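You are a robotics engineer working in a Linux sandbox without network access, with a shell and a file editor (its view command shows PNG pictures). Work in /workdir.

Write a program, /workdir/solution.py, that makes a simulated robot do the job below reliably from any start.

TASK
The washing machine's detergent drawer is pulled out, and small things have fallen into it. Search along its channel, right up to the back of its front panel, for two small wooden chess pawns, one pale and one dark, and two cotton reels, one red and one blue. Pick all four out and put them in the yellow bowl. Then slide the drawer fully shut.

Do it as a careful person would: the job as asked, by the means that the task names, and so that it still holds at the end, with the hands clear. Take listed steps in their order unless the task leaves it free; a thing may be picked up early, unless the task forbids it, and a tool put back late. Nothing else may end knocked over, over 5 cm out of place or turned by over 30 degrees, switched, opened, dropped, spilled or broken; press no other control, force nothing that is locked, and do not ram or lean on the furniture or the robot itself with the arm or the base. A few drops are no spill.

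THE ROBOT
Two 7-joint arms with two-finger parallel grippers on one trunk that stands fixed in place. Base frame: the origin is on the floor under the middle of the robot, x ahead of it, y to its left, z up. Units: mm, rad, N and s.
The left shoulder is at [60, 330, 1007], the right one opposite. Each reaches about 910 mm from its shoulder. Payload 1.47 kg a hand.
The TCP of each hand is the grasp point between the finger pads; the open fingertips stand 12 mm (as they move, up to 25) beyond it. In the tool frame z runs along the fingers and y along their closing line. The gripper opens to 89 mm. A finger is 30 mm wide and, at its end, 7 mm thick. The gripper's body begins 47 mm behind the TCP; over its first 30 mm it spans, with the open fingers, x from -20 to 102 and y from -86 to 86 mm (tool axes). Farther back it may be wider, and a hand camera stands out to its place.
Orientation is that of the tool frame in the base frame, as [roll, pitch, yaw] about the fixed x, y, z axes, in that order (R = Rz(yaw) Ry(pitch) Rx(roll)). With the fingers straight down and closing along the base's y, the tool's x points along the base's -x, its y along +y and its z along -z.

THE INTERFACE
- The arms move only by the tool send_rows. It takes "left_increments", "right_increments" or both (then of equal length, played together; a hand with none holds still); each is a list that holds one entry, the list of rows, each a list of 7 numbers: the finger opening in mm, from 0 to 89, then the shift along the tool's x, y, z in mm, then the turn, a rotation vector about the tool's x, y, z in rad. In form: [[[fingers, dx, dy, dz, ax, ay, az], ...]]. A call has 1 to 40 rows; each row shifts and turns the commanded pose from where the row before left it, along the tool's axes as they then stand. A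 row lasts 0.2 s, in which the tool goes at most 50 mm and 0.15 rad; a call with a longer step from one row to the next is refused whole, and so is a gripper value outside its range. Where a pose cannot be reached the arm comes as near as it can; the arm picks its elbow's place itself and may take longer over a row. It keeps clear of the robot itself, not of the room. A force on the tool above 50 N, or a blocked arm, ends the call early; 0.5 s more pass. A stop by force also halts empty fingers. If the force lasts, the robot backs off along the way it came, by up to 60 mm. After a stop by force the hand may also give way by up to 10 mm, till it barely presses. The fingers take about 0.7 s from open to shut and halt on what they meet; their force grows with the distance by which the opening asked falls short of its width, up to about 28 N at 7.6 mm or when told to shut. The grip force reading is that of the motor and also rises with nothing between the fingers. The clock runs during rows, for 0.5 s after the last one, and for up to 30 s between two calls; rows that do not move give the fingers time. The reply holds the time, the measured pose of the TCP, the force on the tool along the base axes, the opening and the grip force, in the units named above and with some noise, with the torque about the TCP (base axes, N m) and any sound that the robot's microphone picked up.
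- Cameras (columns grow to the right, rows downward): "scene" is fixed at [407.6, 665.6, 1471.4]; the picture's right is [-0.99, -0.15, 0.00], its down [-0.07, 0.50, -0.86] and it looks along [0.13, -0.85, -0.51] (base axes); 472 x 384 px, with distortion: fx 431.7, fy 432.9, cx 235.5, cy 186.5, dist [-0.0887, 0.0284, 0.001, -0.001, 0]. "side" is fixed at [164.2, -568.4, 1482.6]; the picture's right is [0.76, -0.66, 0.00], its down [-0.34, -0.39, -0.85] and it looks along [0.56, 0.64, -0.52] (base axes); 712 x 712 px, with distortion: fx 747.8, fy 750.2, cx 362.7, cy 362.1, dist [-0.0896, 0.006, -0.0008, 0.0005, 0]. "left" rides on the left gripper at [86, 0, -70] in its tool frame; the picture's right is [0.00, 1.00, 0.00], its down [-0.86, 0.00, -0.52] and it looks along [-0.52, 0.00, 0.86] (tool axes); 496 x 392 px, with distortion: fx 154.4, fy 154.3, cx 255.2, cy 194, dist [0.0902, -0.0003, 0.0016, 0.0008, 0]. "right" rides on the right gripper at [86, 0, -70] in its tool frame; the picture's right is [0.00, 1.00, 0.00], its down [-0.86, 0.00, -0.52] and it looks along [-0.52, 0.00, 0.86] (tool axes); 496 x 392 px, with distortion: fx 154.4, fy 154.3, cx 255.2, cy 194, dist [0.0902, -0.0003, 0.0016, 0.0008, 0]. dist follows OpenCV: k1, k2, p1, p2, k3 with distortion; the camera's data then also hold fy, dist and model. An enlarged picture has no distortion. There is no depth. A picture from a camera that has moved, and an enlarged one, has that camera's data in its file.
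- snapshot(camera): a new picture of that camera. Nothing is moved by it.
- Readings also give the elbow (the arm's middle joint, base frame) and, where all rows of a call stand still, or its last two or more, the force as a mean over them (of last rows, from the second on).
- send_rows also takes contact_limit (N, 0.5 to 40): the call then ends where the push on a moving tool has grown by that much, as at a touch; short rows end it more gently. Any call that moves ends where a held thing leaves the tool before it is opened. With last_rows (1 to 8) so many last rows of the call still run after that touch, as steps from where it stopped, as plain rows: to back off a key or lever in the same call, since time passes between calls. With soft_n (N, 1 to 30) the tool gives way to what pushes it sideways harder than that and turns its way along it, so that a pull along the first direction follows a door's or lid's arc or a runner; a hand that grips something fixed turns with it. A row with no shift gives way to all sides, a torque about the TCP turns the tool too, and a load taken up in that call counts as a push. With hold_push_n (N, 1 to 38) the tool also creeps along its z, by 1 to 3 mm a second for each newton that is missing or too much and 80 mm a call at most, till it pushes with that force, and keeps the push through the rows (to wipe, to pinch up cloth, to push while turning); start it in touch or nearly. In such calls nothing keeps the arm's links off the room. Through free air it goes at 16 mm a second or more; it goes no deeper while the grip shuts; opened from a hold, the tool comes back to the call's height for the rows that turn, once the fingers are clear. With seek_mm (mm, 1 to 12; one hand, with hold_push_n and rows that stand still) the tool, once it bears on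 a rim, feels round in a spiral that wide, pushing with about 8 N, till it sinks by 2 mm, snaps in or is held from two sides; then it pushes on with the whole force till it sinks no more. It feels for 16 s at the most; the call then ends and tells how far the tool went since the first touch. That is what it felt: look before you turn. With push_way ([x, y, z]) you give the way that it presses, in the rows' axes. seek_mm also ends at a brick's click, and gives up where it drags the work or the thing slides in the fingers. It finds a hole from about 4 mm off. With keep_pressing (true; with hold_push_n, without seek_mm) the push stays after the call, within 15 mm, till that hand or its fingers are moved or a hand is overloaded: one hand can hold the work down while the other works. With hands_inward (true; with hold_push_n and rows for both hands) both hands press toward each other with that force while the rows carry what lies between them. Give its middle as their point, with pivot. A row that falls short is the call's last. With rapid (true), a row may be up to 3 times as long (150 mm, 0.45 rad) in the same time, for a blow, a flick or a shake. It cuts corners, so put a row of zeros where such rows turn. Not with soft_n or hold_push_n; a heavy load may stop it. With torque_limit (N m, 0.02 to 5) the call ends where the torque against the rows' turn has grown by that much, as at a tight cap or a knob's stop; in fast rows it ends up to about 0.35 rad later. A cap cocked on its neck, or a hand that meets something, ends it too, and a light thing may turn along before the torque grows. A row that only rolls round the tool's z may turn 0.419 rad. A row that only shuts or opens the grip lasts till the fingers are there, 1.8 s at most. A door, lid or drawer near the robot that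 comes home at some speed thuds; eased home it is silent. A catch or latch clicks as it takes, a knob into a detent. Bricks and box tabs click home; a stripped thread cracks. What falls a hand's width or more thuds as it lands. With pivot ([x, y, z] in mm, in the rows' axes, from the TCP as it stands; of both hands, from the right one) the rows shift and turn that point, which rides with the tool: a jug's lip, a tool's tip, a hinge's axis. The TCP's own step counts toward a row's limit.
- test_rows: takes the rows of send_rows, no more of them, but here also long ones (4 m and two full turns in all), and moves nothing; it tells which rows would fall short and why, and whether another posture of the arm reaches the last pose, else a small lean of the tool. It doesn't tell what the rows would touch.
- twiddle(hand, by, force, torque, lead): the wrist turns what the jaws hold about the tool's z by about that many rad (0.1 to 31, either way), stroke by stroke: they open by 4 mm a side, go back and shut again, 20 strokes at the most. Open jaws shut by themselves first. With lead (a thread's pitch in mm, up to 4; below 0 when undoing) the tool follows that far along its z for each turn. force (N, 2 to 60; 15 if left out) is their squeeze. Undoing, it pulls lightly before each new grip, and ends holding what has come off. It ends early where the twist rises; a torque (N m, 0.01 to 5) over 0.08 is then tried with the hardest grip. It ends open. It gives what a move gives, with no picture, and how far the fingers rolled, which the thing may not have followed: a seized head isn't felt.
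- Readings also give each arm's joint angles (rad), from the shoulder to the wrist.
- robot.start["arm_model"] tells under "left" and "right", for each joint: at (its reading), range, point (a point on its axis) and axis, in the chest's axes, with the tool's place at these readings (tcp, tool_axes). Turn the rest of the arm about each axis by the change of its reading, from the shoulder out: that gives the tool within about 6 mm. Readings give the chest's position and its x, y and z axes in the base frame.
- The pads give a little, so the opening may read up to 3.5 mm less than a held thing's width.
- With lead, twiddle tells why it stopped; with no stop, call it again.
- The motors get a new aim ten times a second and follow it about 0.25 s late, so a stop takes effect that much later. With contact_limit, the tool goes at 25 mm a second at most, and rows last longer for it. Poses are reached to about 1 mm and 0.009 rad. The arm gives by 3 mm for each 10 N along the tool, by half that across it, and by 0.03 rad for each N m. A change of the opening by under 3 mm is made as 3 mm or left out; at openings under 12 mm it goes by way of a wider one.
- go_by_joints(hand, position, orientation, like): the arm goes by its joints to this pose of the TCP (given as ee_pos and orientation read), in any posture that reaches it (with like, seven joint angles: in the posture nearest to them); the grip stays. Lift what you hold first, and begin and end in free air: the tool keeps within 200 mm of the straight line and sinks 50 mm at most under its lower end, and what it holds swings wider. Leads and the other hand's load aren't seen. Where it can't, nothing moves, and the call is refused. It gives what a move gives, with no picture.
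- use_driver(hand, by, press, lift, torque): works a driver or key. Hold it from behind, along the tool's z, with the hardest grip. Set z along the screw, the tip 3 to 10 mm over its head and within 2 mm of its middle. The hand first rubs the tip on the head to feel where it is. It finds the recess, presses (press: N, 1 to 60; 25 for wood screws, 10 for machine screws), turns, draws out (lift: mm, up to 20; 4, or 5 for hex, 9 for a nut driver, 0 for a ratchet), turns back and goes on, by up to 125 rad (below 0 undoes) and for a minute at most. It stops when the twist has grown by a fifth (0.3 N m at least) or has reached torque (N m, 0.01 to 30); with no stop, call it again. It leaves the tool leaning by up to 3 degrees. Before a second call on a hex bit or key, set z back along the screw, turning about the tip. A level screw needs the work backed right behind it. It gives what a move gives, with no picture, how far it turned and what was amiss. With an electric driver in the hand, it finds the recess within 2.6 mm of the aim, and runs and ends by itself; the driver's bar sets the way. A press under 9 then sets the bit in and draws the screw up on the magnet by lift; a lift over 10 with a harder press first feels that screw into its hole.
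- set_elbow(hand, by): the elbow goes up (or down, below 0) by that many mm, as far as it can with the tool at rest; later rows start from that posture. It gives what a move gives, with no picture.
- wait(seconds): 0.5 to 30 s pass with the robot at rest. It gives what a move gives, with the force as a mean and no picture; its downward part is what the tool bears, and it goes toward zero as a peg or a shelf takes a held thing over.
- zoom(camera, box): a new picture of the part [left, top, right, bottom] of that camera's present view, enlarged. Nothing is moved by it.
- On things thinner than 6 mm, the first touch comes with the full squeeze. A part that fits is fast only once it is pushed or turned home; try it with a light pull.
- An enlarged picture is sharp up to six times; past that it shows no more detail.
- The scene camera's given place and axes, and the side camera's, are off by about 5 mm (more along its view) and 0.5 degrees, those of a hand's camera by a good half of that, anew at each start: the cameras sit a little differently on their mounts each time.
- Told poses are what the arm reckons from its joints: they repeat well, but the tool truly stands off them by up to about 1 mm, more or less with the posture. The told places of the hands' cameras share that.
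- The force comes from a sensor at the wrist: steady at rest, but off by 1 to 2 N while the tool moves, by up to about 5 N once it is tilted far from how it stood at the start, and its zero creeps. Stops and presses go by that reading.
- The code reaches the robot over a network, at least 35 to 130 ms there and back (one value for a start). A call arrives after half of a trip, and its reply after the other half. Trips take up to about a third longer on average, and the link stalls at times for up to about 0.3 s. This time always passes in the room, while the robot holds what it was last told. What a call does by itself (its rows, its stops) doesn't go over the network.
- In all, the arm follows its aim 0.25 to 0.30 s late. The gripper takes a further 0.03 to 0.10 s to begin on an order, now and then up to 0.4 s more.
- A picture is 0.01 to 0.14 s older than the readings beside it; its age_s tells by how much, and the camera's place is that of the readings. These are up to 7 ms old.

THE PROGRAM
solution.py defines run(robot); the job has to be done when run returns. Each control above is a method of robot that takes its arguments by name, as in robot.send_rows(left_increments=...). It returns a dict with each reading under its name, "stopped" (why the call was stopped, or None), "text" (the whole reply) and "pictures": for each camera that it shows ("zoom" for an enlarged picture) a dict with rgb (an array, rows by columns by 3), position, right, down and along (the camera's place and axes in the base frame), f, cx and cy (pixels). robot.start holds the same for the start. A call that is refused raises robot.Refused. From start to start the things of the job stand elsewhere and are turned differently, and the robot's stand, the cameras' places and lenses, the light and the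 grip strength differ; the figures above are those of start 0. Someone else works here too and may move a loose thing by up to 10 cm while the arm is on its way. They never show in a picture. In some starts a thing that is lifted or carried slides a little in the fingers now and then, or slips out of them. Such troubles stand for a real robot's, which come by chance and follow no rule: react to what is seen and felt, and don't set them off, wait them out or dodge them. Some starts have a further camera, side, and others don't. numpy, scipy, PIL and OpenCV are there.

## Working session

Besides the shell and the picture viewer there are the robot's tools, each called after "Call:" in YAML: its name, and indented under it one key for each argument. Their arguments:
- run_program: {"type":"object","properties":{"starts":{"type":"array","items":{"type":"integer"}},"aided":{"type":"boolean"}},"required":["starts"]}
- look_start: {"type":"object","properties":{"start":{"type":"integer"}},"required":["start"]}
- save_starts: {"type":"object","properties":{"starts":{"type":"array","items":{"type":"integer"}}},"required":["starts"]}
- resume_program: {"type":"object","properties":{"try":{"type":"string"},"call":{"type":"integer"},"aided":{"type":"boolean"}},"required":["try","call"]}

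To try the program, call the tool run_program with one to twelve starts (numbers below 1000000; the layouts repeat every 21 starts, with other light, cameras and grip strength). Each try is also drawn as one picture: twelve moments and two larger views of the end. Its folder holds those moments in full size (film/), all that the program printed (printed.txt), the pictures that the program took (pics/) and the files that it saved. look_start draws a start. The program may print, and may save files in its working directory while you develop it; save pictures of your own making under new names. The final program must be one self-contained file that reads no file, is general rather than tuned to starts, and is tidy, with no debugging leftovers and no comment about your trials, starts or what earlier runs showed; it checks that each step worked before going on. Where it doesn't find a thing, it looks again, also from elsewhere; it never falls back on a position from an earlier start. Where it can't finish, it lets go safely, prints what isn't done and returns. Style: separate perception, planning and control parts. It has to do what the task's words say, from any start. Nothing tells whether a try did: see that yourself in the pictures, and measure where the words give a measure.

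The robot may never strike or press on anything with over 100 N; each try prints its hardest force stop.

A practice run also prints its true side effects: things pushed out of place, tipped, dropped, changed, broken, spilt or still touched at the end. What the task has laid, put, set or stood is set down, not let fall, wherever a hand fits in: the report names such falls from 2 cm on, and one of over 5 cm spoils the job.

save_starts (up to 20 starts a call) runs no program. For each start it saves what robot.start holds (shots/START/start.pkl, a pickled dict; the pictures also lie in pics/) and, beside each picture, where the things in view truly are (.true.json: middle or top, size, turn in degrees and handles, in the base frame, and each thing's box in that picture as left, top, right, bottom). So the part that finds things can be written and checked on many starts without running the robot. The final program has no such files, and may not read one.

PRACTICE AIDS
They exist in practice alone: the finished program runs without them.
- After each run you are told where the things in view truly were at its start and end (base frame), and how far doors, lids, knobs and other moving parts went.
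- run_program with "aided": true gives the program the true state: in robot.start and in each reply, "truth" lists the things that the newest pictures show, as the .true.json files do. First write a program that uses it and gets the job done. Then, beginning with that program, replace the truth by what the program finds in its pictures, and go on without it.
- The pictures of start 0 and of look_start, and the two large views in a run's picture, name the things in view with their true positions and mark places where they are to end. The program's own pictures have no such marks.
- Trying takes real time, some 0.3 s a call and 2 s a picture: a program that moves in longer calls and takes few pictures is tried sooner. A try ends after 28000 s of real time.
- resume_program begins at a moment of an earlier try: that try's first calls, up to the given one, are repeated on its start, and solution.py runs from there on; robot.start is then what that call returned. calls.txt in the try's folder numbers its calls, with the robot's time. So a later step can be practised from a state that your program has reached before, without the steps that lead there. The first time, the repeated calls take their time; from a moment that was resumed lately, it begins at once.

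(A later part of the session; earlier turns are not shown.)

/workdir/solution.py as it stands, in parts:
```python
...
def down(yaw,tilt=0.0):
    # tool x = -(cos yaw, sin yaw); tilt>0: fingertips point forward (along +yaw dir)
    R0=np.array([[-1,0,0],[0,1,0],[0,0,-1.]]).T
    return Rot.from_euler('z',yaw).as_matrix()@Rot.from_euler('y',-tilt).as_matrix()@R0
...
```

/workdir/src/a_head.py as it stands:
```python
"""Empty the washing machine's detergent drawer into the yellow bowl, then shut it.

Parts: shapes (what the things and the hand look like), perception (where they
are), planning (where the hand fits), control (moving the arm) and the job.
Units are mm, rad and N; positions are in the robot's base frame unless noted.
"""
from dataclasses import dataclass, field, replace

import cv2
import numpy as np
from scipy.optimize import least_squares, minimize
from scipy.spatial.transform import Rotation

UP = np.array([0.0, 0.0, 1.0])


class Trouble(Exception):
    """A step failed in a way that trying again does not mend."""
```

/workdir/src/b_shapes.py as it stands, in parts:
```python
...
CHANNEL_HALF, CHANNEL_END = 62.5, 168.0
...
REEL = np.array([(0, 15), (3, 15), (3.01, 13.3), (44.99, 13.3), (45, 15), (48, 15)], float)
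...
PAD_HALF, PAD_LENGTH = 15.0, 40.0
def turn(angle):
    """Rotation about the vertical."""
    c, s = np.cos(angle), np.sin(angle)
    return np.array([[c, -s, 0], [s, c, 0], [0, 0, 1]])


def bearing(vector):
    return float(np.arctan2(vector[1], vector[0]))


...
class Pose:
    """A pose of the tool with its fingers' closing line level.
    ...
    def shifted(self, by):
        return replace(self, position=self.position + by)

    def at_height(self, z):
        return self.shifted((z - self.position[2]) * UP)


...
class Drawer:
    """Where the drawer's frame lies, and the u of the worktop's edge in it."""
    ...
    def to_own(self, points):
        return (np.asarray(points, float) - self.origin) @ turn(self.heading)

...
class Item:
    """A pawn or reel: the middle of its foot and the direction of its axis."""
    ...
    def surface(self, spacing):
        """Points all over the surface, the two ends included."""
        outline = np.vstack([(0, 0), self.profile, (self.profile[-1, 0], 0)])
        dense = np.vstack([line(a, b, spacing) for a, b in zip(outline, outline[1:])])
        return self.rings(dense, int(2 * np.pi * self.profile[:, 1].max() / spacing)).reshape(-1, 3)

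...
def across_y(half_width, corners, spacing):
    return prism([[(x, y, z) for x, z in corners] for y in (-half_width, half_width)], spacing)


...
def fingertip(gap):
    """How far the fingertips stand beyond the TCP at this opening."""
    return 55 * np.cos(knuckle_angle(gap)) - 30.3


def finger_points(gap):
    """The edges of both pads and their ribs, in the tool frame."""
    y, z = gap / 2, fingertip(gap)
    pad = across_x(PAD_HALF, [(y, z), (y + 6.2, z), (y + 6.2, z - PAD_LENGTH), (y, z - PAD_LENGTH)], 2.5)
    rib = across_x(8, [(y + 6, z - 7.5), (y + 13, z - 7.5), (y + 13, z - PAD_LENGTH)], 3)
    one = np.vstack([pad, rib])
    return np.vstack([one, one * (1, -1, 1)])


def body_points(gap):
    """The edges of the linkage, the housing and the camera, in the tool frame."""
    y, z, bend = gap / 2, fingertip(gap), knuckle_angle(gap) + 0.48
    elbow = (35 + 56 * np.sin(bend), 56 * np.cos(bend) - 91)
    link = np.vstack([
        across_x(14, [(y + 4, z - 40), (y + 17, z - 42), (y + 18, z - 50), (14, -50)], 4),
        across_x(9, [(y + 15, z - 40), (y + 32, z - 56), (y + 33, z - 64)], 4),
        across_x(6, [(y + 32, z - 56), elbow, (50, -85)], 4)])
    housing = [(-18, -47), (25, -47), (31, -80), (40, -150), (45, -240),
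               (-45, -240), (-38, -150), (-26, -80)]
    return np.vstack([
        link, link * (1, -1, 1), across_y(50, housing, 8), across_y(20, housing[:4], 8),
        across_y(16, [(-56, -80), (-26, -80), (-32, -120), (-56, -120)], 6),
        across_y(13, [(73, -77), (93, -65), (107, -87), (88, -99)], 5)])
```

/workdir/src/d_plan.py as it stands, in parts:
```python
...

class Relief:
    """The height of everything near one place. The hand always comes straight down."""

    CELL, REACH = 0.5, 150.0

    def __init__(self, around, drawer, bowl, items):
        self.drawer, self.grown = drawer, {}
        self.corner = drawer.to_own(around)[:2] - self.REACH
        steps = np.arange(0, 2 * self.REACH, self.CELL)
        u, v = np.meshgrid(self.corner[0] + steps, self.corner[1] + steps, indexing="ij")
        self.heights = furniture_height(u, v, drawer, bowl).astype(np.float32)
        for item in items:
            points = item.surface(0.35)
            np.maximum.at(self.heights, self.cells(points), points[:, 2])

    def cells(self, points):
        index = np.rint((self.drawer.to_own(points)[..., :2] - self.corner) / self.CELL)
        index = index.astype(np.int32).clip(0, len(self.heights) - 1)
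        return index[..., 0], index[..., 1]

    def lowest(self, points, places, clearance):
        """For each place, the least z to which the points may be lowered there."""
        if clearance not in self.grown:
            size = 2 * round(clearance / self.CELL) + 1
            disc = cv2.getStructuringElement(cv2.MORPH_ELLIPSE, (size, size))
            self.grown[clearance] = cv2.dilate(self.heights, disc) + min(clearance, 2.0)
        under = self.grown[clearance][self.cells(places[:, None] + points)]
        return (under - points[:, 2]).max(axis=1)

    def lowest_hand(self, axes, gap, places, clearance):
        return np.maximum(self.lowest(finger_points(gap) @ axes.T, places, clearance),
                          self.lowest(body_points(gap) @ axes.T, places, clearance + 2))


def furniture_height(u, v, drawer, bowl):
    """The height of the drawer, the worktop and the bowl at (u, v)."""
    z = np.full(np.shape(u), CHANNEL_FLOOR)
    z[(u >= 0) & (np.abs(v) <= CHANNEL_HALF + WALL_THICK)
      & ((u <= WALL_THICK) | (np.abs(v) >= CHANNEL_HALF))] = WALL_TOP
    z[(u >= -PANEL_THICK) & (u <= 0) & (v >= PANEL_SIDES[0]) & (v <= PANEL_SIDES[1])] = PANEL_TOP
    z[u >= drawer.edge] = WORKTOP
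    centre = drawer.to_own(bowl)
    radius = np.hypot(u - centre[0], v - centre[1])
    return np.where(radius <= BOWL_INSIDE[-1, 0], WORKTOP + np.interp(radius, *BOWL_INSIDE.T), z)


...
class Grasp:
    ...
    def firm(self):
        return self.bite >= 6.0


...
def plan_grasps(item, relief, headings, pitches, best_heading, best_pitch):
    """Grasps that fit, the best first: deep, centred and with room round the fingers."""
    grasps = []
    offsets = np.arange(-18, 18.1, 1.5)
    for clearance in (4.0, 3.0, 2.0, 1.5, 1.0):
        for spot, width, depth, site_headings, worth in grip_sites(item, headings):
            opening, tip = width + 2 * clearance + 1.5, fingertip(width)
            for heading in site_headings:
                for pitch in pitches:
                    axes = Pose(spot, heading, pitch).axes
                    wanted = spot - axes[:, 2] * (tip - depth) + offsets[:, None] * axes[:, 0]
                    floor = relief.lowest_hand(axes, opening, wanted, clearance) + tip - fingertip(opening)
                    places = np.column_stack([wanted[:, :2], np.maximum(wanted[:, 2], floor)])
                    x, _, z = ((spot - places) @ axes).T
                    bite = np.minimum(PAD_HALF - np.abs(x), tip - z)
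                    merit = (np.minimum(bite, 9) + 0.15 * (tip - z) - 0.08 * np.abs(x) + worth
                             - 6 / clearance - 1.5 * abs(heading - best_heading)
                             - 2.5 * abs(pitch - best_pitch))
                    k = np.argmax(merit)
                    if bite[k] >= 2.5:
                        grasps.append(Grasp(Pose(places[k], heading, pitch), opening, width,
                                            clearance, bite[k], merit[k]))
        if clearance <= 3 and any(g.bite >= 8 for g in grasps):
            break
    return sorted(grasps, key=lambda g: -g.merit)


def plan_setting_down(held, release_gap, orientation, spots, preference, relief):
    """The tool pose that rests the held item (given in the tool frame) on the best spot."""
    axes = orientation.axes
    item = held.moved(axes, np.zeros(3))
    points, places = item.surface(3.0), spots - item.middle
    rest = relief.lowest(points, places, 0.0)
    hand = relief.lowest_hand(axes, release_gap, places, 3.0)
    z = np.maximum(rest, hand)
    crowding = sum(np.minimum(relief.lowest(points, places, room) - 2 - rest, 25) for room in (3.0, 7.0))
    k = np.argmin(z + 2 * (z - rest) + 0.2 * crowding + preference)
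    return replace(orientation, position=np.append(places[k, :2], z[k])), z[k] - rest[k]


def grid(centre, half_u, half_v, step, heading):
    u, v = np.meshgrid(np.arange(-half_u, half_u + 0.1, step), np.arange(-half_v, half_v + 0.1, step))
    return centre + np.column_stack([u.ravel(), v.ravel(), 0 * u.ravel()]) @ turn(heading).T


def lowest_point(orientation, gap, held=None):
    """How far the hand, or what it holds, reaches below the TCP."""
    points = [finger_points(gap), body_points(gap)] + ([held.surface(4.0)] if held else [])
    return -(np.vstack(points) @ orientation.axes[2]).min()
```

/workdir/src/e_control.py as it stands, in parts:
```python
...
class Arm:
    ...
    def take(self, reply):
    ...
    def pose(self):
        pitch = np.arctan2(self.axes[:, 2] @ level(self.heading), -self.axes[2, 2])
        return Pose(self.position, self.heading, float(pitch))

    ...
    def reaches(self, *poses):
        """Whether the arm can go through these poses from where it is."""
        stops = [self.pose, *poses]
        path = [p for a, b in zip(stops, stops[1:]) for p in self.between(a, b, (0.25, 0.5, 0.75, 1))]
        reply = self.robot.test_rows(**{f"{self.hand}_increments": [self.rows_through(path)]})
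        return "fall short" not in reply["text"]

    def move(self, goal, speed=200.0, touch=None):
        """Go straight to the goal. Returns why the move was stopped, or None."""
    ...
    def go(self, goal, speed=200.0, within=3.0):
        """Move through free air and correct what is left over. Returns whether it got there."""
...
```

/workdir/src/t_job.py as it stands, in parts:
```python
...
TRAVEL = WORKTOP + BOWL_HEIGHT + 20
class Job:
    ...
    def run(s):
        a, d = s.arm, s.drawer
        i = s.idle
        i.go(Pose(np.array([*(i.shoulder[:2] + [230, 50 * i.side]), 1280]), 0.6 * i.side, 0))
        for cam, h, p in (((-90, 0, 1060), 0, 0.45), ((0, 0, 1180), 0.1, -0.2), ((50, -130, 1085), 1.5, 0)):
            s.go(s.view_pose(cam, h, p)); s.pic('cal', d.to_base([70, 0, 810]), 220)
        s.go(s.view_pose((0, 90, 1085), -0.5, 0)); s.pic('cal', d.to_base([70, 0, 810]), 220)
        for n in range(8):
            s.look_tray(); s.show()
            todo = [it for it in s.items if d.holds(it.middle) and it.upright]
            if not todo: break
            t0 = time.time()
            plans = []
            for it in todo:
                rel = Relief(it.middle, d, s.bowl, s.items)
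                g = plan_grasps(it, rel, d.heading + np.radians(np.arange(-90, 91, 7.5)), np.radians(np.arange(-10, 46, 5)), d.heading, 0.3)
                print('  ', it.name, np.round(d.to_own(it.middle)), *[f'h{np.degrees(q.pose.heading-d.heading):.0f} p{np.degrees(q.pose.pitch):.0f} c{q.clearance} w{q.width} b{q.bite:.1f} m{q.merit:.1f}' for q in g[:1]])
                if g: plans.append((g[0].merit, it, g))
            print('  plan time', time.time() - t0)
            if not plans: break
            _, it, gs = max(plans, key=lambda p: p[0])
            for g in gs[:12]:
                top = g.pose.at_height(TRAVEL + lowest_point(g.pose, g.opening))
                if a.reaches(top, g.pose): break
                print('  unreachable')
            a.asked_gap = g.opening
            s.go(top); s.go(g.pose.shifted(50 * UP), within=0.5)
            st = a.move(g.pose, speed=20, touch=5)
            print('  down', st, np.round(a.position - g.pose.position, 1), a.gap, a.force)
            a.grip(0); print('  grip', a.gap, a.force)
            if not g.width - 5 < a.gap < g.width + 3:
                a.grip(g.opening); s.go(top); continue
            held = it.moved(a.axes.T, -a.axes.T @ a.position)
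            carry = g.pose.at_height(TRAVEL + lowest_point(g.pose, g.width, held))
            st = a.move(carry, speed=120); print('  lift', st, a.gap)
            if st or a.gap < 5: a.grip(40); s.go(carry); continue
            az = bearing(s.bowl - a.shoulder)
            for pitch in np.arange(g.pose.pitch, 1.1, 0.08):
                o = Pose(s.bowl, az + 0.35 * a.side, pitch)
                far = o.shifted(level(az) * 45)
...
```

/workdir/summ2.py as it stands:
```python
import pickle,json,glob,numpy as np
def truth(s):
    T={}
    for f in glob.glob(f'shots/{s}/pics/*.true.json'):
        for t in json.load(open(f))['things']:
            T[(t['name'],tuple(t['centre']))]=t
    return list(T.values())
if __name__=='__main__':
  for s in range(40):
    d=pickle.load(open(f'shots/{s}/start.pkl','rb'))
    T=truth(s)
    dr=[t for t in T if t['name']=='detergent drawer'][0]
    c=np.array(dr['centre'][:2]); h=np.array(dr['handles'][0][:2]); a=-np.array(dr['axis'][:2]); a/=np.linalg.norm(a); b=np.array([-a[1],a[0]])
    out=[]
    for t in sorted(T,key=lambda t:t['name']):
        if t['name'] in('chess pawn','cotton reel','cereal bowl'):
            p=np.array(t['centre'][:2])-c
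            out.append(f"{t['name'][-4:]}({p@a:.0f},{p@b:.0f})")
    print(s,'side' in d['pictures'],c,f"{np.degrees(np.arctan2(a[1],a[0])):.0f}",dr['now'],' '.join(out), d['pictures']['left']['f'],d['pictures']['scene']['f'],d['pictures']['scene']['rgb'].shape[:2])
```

Call:
run_program:
  starts: [18]
  aided: true

```text
start 18: the program ran to its end; ended at 72 s after 59 calls; force stops 0; side effects: none; picture: runs/009_start18/film.png
truly, at the start (base frame, mm): chess pawn middle [395.0, -50.0, 780.0], turned -92.0 degrees; cereal bowl middle [702.0, -82.0, 940.0], turned -126.0 degrees; chess pawn middle [396.0, 0.0, 780.0], turned -92.0 degrees; cotton reel middle [445.0, -72.0, 784.0], turned 142.0 degrees; cotton reel middle [440.0, 4.0, 784.0], turned -92.0 degrees; detergent drawer middle [395.0, -23.0, 780.0], slid to 130.0 (shut 0.0, open 130.0)
truly, at the end (base frame, mm): chess pawn middle [395.0, -40.0, 780.0], turned -92.0 degrees; cereal bowl middle [702.0, -82.0, 940.0], turned -126.0 degrees; chess pawn middle [396.0, 0.0, 780.0], turned -92.0 degrees; cotton reel middle [446.0, -56.0, 784.0], turned 142.0 degrees; cotton reel middle [443.0, 4.0, 784.0], turned -90.0 degrees; detergent drawer middle [395.0, -23.0, 780.0], slid to 130.0 (shut 0.0, open 130.0); washing machine delay button middle [469.0, -215.0, 752.0], slid to -0.0 (shut 0.0, open 2.0); washing machine speed button middle [468.0, -280.0, 752.0], slid to -0.0 (shut 0.0, open 2.0)
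truly, parts that move: detergent drawer slides from 0 (shut) to 130 (open) mm: 130 at the start, 130 to 130 on the way, 130 at the end; washing machine delay button slides from 0 (shut) to 2 (open) mm: -0 at the start, -0 to -0 on the way, -0 at the end; washing machine speed button slides from 0 (shut) to 2 (open) mm: -0 at the start, -0 to -0 on the way, -0 at the end; washing machine start button slides from 0 (shut) to 2 (open) mm: -0 at the start, -0 to -0 on the way, -0 at the end; washing machine programme dial turns from 0 (shut) to 315 (open) degrees: 0 at the start, 0 to 0 on the way, 0 at the end; washer door turns from 0 (shut) to 125 (open) degrees: 0 at the start, 0 to 0 on the way, 0 at the end
go right [ 280 -380 1280] -> [280.0, -380.2, 1279.6] [3.138, -0.002, 2.539] [0.3, 0.4, -0.1] 88.8 None []
pre None
touch [-0.2 -0.4  0.8] True
  f [-0.2, 0.2, 2.1]
   [-0.9  4.1  0.7] [-0.5, -1.1, 3.9] [-0.63, -0.97, 3.92] [('reel', [51.0, -44.0, 784.0], 0), ('reel', [44.0, 28.0, 784.0], 0)]
   [0.1 9.9 0.7] [-0.7, -1.1, 5.2] [-0.68, -0.96, 5.09] [('reel', [52.0, -38.0, 784.0], 0), ('reel', [44.0, 28.0, 784.0], 0)]
   [-0.2 14.8  0.8] [-0.2, -1.0, 4.7] [-0.44, -1.06, 4.51] [('reel', [52.0, -33.0, 784.0], 0), ('reel', [44.0, 28.0, 784.0], 0)]
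  end [ 52. -31. 784.] [('pawn', [1.0, -27.0, 780.0], 0), ('pawn', [0.0, 23.0, 780.0], 0), ('reel', [52.0, -31.0, 784.0], 0), ('reel', [44.0, 28.0, 784.0], 0)]
pre None
touch [-0.7 -0.6  0.7] True
  f [-0.1, 0.5, 1.8]
   [-2.1 -0.1  1.4] [1.0, 0.3, 4.6] [0.91, 0.33, 4.64] [('reel', [52.0, -31.0, 784.0], 0), ('reel', [43.0, 28.0, 785.0], 3)]
   [-5.7 -0.3  1.7] [1.1, 0.4, 7.7] [1.14, 0.73, 7.77] [('reel', [52.0, -31.0, 784.0], 0), ('reel', [41.0, 28.0, 785.0], 6)]
   [-8.  -0.2  2.2] [1.0, 0.7, 10.2] [0.99, 0.76, 10.03] [('reel', [52.0, -31.0, 784.0], 0), ('reel', [39.0, 28.0, 786.0], 9)]
  end [ 47.  28. 784.] [('pawn', [1.0, -27.0, 780.0], 0), ('pawn', [0.0, 23.0, 780.0], 0), ('reel', [52.0, -31.0, 784.0], 0), ('reel', [47.0, 28.0, 784.0], 0)]
pre None
touch [ 0.  -0.7 -0.2] True
  f [-0.4, -0.6, 2.3]
   [0.4 2.8 1.3] [-0.8, -0.8, 4.0] [-0.59, -0.73, 3.8] [('pawn', [2.0, -25.0, 780.0], 2), ('pawn', [0.0, 23.0, 780.0], 0)]
   [0.4 5.2 1.5] [-0.5, -1.4, 5.0] [-0.53, -1.24, 4.94] [('pawn', [2.0, -23.0, 780.0], 2), ('pawn', [0.0, 23.0, 780.0], 0)]
   [-0.1  8.   0.9] [-0.1, -1.7, 7.0] [-0.08, -1.71, 6.97] [('pawn', [2.0, -20.0, 780.0], 2), ('pawn', [0.0, 23.0, 780.0], 0)]
  end [  1. -17. 780.] [('pawn', [1.0, -17.0, 780.0], 0), ('pawn', [0.0, 23.0, 780.0], 0), ('reel', [52.0, -31.0, 784.0], 0), ('reel', [47.0, 28.0, 784.0], 0)]
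```

```bash
cd /workdir/src && python3 - <<'E'
s=open('d_plan.py').read()
a=s.index('class Relief'); b=s.index('def furniture_height')
s=s[:a]+'''class Relief:
    """The height of everything near one place. The hand always comes straight down."""

    CELL, SIZE = 0.5, 960

    def __init__(self, around, drawer, bowl, items):
        self.around, self.grown = around, {}
        self.to_cells = turn(drawer.heading)[:, :2] / self.CELL
        steps = (np.arange(self.SIZE) - self.SIZE // 2) * self.CELL
        u, v, _ = drawer.to_own(around)
        self.heights = furniture_height(*np.meshgrid(u + steps, v + steps, indexing="ij"),
                                        drawer, bowl).astype(np.float32)
        for item in items:
            if np.linalg.norm((item.middle - around)[:2]) < 190:
                points = item.surface(0.35)
                np.maximum.at(self.heights.reshape(-1), self.cells(points), points[:, 2])

    def strides(self, offsets):
        return np.rint(offsets @ self.to_cells).astype(int) @ (self.SIZE, 1)

    def cells(self, points):
        return self.strides(points - self.around) + (self.SIZE + 1) * (self.SIZE // 2)

    def lowest(self, points, places, clearance):
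        """For each place, the least z to which the points may be lowered there."""
        if clearance not in self.grown:
            size = 2 * round(clearance / self.CELL) + 1
            disc = cv2.getStructuringElement(cv2.MORPH_ELLIPSE, (size, size))
            self.grown[clearance] = cv2.dilate(self.heights, disc) + min(clearance, 2.0)
        under = self.grown[clearance].take(self.cells(places)[:, None] + self.strides(points), mode="clip")
        return (under - points[:, 2].astype(np.float32)).max(axis=1)

    def lowest_hand(self, axes, gap, places, clearance):
        return np.maximum(self.lowest(finger_points(gap) @ axes.T, places, clearance),
                          self.lowest(body_points(gap) @ axes.T, places, clearance + 2))


'''+s[b:]
s=s.replace("return self.bite >= 6.0","return self.bite >= 6.0 and self.clearance >= 2.0 and self.width > 15")
s=s.replace("(4.0, 3.0, 2.0, 1.5, 1.0)","(4.0, 3.0, 2.0, 1.5)")
a=s.index('def plan_setting_down')
s=s[:a]+'''def plan_drags(item, others, drawer, relief, headings):
    """Ways to draw an item out into the open with the shut fingertips on its top.

    The relief must not hold the item itself. Each way is (touching pose, shift), the best first.
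    """
    spots = grid(item.middle, 18, 18, 2, drawer.heading)
    u, v, _ = drawer.to_own(spots).T
    way = np.linalg.norm(spots - item.middle, axis=1)
    reach = np.ptp(drawer.to_own(item.surface(4.0)), axis=0) / 2
    cramped = (np.maximum(reach[0] + 21 - u, 0) + 0.6 * np.maximum(u - (drawer.edge - 36), 0)
               + np.maximum(np.abs(v) - (CHANNEL_HALF - reach[1] - 21), 0))
    for other in others:
        cramped += np.maximum(38 - np.linalg.norm(spots - other.middle, axis=1), 0)
    shift = spots[np.argmin(cramped + 0.3 * way + 100 * (way < 6))] - item.middle

    points = item.surface(1.0)
    top = points[points[:, 2] > points[:, 2].max() - 0.4]
    flat = item.upright and item.profile is REEL
    wanted = top.mean(axis=0) - (8 * shift / np.linalg.norm(shift) if flat else 0)
    spots = grid(top.mean(axis=0), 10, 10, 2, drawer.heading) if flat else wanted[None]
    spots = spots[np.linalg.norm(spots - top.mean(axis=0), axis=1) < 11]
    drags = []
    for heading in headings:
        for pitch in (0.0, 0.3, 0.45, 0.6, 0.75):
            axes = Pose(wanted, heading, pitch).axes
            for x in ([PAD_HALF] if pitch else [-9, -5, 0, 5, 9]):
                places = spots - axes @ (x, 0, fingertip(0))
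                for clearance in (4.0, 2.0):
                    floor = np.max([relief.lowest_hand(axes, 0, places + share * shift, clearance)
                                    for share in (0, 0.5, 1)], axis=0)
                    cost = (np.linalg.norm(spots - wanted, axis=1) + (2 if flat else 10) * pitch
                            + 0.15 * abs(x) + 3 * abs(heading - drawer.heading) - 2 * clearance)
                    cost[floor > places[:, 2] - 1] = np.inf
                    if np.isfinite(cost.min()):
                        drags.append((cost.min(), Pose(places[cost.argmin()], heading, pitch)))
    return [(pose, shift) for _, pose in sorted(drags, key=lambda d: d[0])]


'''+s[a:]
open('d_plan.py','w').write(s)
s=open('b_shapes.py').read()
s=s.replace("def finger_points","@lru_cache(maxsize=None)\ndef finger_points").replace("def body_points","@lru_cache(maxsize=None)\ndef body_points")
s=s.replace("""(31, -80), (40, -150), (45, -240),
               (-45, -240), (-38, -150), (-26, -80)]""","""(31, -80), (40, -160), (-40, -160), (-26, -80)]""").replace("across_y(20, housing[:4], 8)","across_y(20, housing, 8)")
open('b_shapes.py','w').write(s)
s=open('a_head.py').read()
s=s.replace("from dataclasses import dataclass, field, replace\n","from dataclasses import dataclass, replace\nfrom functools import lru_cache\n")
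open('a_head.py','w').write(s)
s=open('t_job.py').read()
s=s.replace("""                if g: plans.append((g[0].merit, it, g))
""","""                f = [q for q in g if q.firm]
                if f: plans.append((f[0].merit, it, f))
""")
s=s.replace("""            if not plans: break
""","""            if not plans:
                it = todo[0]; others = [q for q in s.items if q is not it]
                ds = plan_drags(it, others, d, Relief(it.middle, d, s.bowl, others), d.heading + np.radians(np.arange(-90, 91, 15)))
                for p, shift in ds[:10]:
                    top = p.at_height(TRAVEL + lowest_point(p, 0))
                    if a.reaches(top, p): break
                print('  drag', np.round(d.to_own(p.position)), round(p.heading - d.heading, 2), p.pitch, np.round(shift @ turn(d.heading)))
                a.asked_gap = 0
                s.go(top); s.go(p.shifted(45 * UP), within=0.5); print(a.move(p.shifted(6 * UP), speed=20, touch=4))
                st = a.move(p.shifted(-5 * UP), speed=4, touch=2); print('  touch', bool(st), np.round(a.position - p.position, 1))
                q = p.at_height(a.position[2] - 0.8); a.move(q, speed=10); print(a.force); print(a.move(q.shifted(shift), speed=8, touch=10), a.force)
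                s.go(a.pose.at_height(top.position[2])); continue
""").replace("range(8)","range(10)")
open('t_job.py','w').write(s)
E
cat a_head.py b_shapes.py d_plan.py e_control.py t_job.py > ../solution.py
cd ..; cat > tplan.py <<'E'
exec(open('solution.py').read())
from summ2 import truth
import time
for s in (3,8,13,14,18,1):
    T=truth(s)
    dr=[t for t in T if t['name']=='detergent drawer'][0]
    c=np.array(dr['centre']);c[2]=0;hd=bearing(-np.array(dr['axis']))
    d=Drawer(c+turn(hd)@[-31,-2.3,0],hd,112.5)
    items=[Item('pale pawn' if 'pawn' in t['name'] else 'red reel',np.array([*t['centre'][:2],760.]),UP) for t in T if t['name'] in('chess pawn','cotton reel')]
    bowl=[np.array(t['centre']) for t in T if 'bowl' in t['name']][0]
    print(s)
    for it in items:
        t0=time.time()
        rel=Relief(it.middle,d,bowl,items)
        g=plan_grasps(it,rel,d.heading+np.radians(np.arange(-90,91,7.5)),np.radians(np.arange(-10,46,5)),d.heading,0.3)
        print('  ',it.name,np.round(d.to_own(it.middle)),*[f'h{np.degrees(q.pose.heading-d.heading):.0f} p{np.degrees(q.pose.pitch):.0f} c{q.clearance} w{q.width} b{q.bite:.1f} m{q.merit:.1f}' for q in g[:1]],f'{time.time()-t0:.1f}s',end='')
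        if not any(q.firm for q in g):
            t0=time.time();ds=plan_drags(it,[],d,Relief(it.middle,d,bowl,[]),d.heading+np.radians(np.arange(-90,91,15)))
            for p,shift in ds[:1]: print('  drag', np.round(d.to_own(p.position)), round(p.heading - d.heading, 2), p.pitch, np.round(shift @ turn(d.heading)),f'{time.time()-t0:.1f}s',end='')
        print()
E
python3 tplan.py
```

```text
3
   pale pawn [ 32. -25. 780.] h0 p15 c4.0 w18.0 b10.7 m9.0 0.3s
   pale pawn [ 19.  44. 780.] h-38 p-10 c2.0 w14.0 b4.7 m-1.6 0.5s  drag [ 24.  44. 824.] 0.0 0.0 [ 16. -16.   0.] 0.1s
   red reel [ 75. -30. 784.] h-38 p15 c3.0 w30.0 b9.0 m8.4 0.2s
   red reel [ 86.  37. 784.] h38 p25 c2.0 w30.0 b4.1 m0.1 0.3s  drag [ 80.  43. 836.] 0.0 0.75 [-10. -10.   0.] 0.3s
8
   pale pawn [ 18. -47. 780.] 0.4s  drag [ 26. -42. 824.] 0.52 0.0 [16. 18.  0.] 0.1s
   pale pawn [ 22.  47. 780.] h-45 p0 c1.5 w14.0 b4.0 m-3.2 0.4s  drag [ 30.  42. 824.] -0.52 0.0 [ 12. -18.   0.] 0.1s
   red reel [ 75. -30. 784.] h-38 p15 c3.0 w30.0 b9.0 m8.4 0.2s
   red reel [ 75.  30. 784.] h38 p15 c3.0 w30.0 b9.0 m8.4 0.2s
13
   pale pawn [ 32. -25. 780.] h0 p15 c4.0 w18.0 b12.1 m9.1 0.3s
   pale pawn [ 45.  43. 780.] h-60 p0 c2.0 w18.0 b9.0 m4.9 0.4s
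   red reel [ 75. -30. 784.] h-38 p15 c3.0 w30.0 b10.5 m8.6 0.2s
   red reel [ 91.  24. 784.] h0 p25 c4.0 w30.0 b10.5 m9.8 0.2s
14
   pale pawn [ 19. -46. 780.] h38 p-5 c1.5 w14.0 b3.0 m-4.0 0.4s  drag [ 28. -44. 824.] 0.26 0.0 [16. 18.  0.] 0.1s
   pale pawn [ 30.  41. 780.] h-38 p0 c1.5 w18.0 b7.5 m2.7 0.5s  drag [ 30.  41. 824.] 0.0 0.0 [  4. -14.   0.] 0.1s
   red reel [ 75. -30. 784.] h-38 p15 c3.0 w30.0 b10.5 m8.6 0.2s
   red reel [ 74.  30. 784.] h38 p15 c3.0 w30.0 b10.5 m8.6 0.2s
18
   pale pawn [ 32. -25. 780.] h0 p15 c4.0 w18.0 b11.3 m9.1 0.3s
   pale pawn [ 31.  25. 780.] h0 p15 c4.0 w18.0 b10.8 m8.9 0.3s
   red reel [ 82. -45. 784.] 0.3s  drag [ 79. -51. 836.] 0.0 0.75 [-6. 18.  0.] 0.3s
   red reel [ 75.  31. 784.] h38 p15 c3.0 w30.0 b9.0 m8.4 0.2s
1
   pale pawn [ 32. -25. 780.] h0 p15 c4.0 w18.0 b12.1 m9.1 0.3s
   pale pawn [ 31.  48. 780.] h-68 p0 c2.0 w14.0 b5.2 m-1.2 0.4s  drag [ 37.  42. 824.] -0.79 0.0 [  4. -18.   0.] 0.1s
   red reel [ 74. -30. 784.] h-38 p15 c3.0 w30.0 b10.5 m8.6 0.2s
   red reel [ 75.  30. 784.] h38 p15 c3.0 w30.0 b10.5 m8.6 0.2s
```

```bash
cd /workdir && ls && wc -l src/* && cat src/a_head.py src/b_shapes.py
```

```text
body.py
geo.py
lib.py
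pics
pre.py
rect.py
runs
shots
solution.py
src
start0
summ.py
summ2.py
tplan.py
   21 src/a_head.py
  173 src/b_shapes.py
  181 src/d_plan.py
   93 src/e_control.py
  135 src/t_job.py
  603 total
"""Empty the washing machine's detergent drawer into the yellow bowl, then shut it.

Parts: shapes (what the things and the hand look like), perception (where they
are), planning (where the hand fits), control (moving the arm) and the job.
Units are mm, rad and N; positions are in the robot's base frame unless noted.
"""
from dataclasses import dataclass, replace
from functools import lru_cache

import cv2
import numpy as np
from scipy.optimize import least_squares, minimize
from scipy.spatial.transform import Rotation

UP = np.array([0.0, 0.0, 1.0])


class Trouble(Exception):
    """A step failed in a way that trying again does not mend."""


# =============================================================================
# Shapes
# =============================================================================

# The drawer, in its own frame: u runs from the back of the front panel into the
# machine, v to the left of the channel's middle line, z up from the floor.
CHANNEL_FLOOR, WALL_TOP, WALL_THICK = 760.0, 811.0, 3.0
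CHANNEL_HALF, CHANNEL_END = 62.5, 168.0
PANEL_TOP, PANEL_FOOT, PANEL_THICK, PANEL_SIDES = 828.0, 744.0, 16.0, (-81.5, 86.5)
WORKTOP, WORKTOP_UNDERSIDE = 910.0, 870.0
MACHINE_SETBACK, MACHINE_LINTEL = 6.0, 818.0   # its front, behind the worktop's edge
SHUT_SETBACK = 1.5                             # the shut panel, behind that edge

# The bowl's inside as (radius, height over its foot).
BOWL_INSIDE = np.array([(0, 8), (36, 8), (42, 13), (47, 17), (53, 22), (58, 30),
                        (62, 40), (66, 52), (68, 59), (72, 59)], float)
BOWL_RIM, BOWL_HEIGHT = 68.5, 58.5

# Pawns and reels are turned shapes, given as (height along the axis, radius).
PAWN = np.array([(0, 13), (5, 13), (8, 10.3), (21, 5.5), (24.3, 9), (26, 4.5),
                 (31, 7), (34, 6.6), (40, 2)], float)
REEL = np.array([(0, 15), (3, 15), (3.01, 13.3), (44.99, 13.3), (45, 15), (48, 15)], float)
PROFILES = {"pale pawn": PAWN, "dark pawn": PAWN, "red reel": REEL, "blue reel": REEL}

PAD_HALF, PAD_LENGTH = 15.0, 40.0


def turn(angle):
    """Rotation about the vertical."""
    c, s = np.cos(angle), np.sin(angle)
    return np.array([[c, -s, 0], [s, c, 0], [0, 0, 1]])


def bearing(vector):
    return float(np.arctan2(vector[1], vector[0]))


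def level(angle):
    return np.array([np.cos(angle), np.sin(angle), 0.0])


@dataclass(frozen=True)
class Pose:
    """A pose of the tool with its fingers' closing line level.

    The fingers point down, tipped by pitch toward the compass angle heading.
    """
    position: np.ndarray
    heading: float
    pitch: float

    @property
    def axes(self):
        c, s = np.cos(self.pitch), np.sin(self.pitch)
        return turn(self.heading) @ np.array([[-c, 0, s], [0, 1, 0], [-s, 0, -c]])

    def shifted(self, by):
        return replace(self, position=self.position + by)

    def at_height(self, z):
        return self.shifted((z - self.position[2]) * UP)


@dataclass(frozen=True)
class Drawer:
    """Where the drawer's frame lies, and the u of the worktop's edge in it."""
    origin: np.ndarray
    heading: float
    edge: float

    def to_base(self, points):
        return self.origin + np.asarray(points, float) @ turn(self.heading).T

    def to_own(self, points):
        return (np.asarray(points, float) - self.origin) @ turn(self.heading)

    def holds(self, point):
        u, v, z = self.to_own(point)
        return 0 < u < CHANNEL_END and abs(v) < CHANNEL_HALF and z < PANEL_TOP


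@dataclass(frozen=True)
class Item:
    """A pawn or reel: the middle of its foot and the direction of its axis."""
    name: str
    foot: np.ndarray
    axis: np.ndarray

    @property
    def profile(self):
        return PROFILES[self.name]

    @property
    def middle(self):
        return self.foot + self.axis * self.profile[-1, 0] / 2

    @property
    def upright(self):
        return self.axis[2] > 0.8

    def rings(self, profile, count):
        """Points on circles round the axis, one circle for each (height, radius)."""
        side = np.cross(self.axis, [1.0, 0, 0] if self.upright else UP)
        side /= np.linalg.norm(side)
        angle = np.linspace(0, 2 * np.pi, count, endpoint=False)[:, None]
        circle = np.cos(angle) * side + np.sin(angle) * np.cross(self.axis, side)
        return self.foot + profile[:, 0, None, None] * self.axis + profile[:, 1, None, None] * circle

    def surface(self, spacing):
        """Points all over the surface, the two ends included."""
        outline = np.vstack([(0, 0), self.profile, (self.profile[-1, 0], 0)])
        dense = np.vstack([line(a, b, spacing) for a, b in zip(outline, outline[1:])])
        return self.rings(dense, int(2 * np.pi * self.profile[:, 1].max() / spacing)).reshape(-1, 3)

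    def moved(self, rotation, shift):
        return Item(self.name, rotation @ self.foot + shift, rotation @ self.axis)


def line(start, end, spacing):
    start, end = np.asarray(start, float), np.asarray(end, float)
    return np.linspace(start, end, int(np.linalg.norm(end - start) / spacing) + 2)


def prism(outline, spacing):
    """Points on the edges of a solid given by two matching loops of corners."""
    near, far = np.asarray(outline, float)
    edges = [*zip(near, np.roll(near, 1, 0)), *zip(far, np.roll(far, 1, 0)), *zip(near, far)]
    return np.vstack([line(a, b, spacing) for a, b in edges])


def across_x(half_width, corners, spacing):
    return prism([[(x, y, z) for y, z in corners] for x in (-half_width, half_width)], spacing)


def across_y(half_width, corners, spacing):
    return prism([[(x, y, z) for x, z in corners] for y in (-half_width, half_width)], spacing)


def knuckle_angle(gap):
    return np.arcsin((gap / 2 - 9) / 55)


def fingertip(gap):
    """How far the fingertips stand beyond the TCP at this opening."""
    return 55 * np.cos(knuckle_angle(gap)) - 30.3


@lru_cache(maxsize=None)
def finger_points(gap):
    """The edges of both pads and their ribs, in the tool frame."""
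    y, z = gap / 2, fingertip(gap)
    pad = across_x(PAD_HALF, [(y, z), (y + 6.2, z), (y + 6.2, z - PAD_LENGTH), (y, z - PAD_LENGTH)], 2.5)
    rib = across_x(8, [(y + 6, z - 7.5), (y + 13, z - 7.5), (y + 13, z - PAD_LENGTH)], 3)
    one = np.vstack([pad, rib])
    return np.vstack([one, one * (1, -1, 1)])


@lru_cache(maxsize=None)
def body_points(gap):
    """The edges of the linkage, the housing and the camera, in the tool frame."""
    y, z, bend = gap / 2, fingertip(gap), knuckle_angle(gap) + 0.48
    elbow = (35 + 56 * np.sin(bend), 56 * np.cos(bend) - 91)
    link = np.vstack([
        across_x(14, [(y + 4, z - 40), (y + 17, z - 42), (y + 18, z - 50), (14, -50)], 4),
        across_x(9, [(y + 15, z - 40), (y + 32, z - 56), (y + 33, z - 64)], 4),
        across_x(6, [(y + 32, z - 56), elbow, (50, -85)], 4)])
    housing = [(-18, -47), (25, -47), (31, -80), (40, -160), (-40, -160), (-26, -80)]
    return np.vstack([
        link, link * (1, -1, 1), across_y(50, housing, 8), across_y(20, housing, 8),
        across_y(16, [(-56, -80), (-26, -80), (-32, -120), (-56, -120)], 6),
        across_y(13, [(73, -77), (93, -65), (107, -87), (88, -99)], 5)])
```

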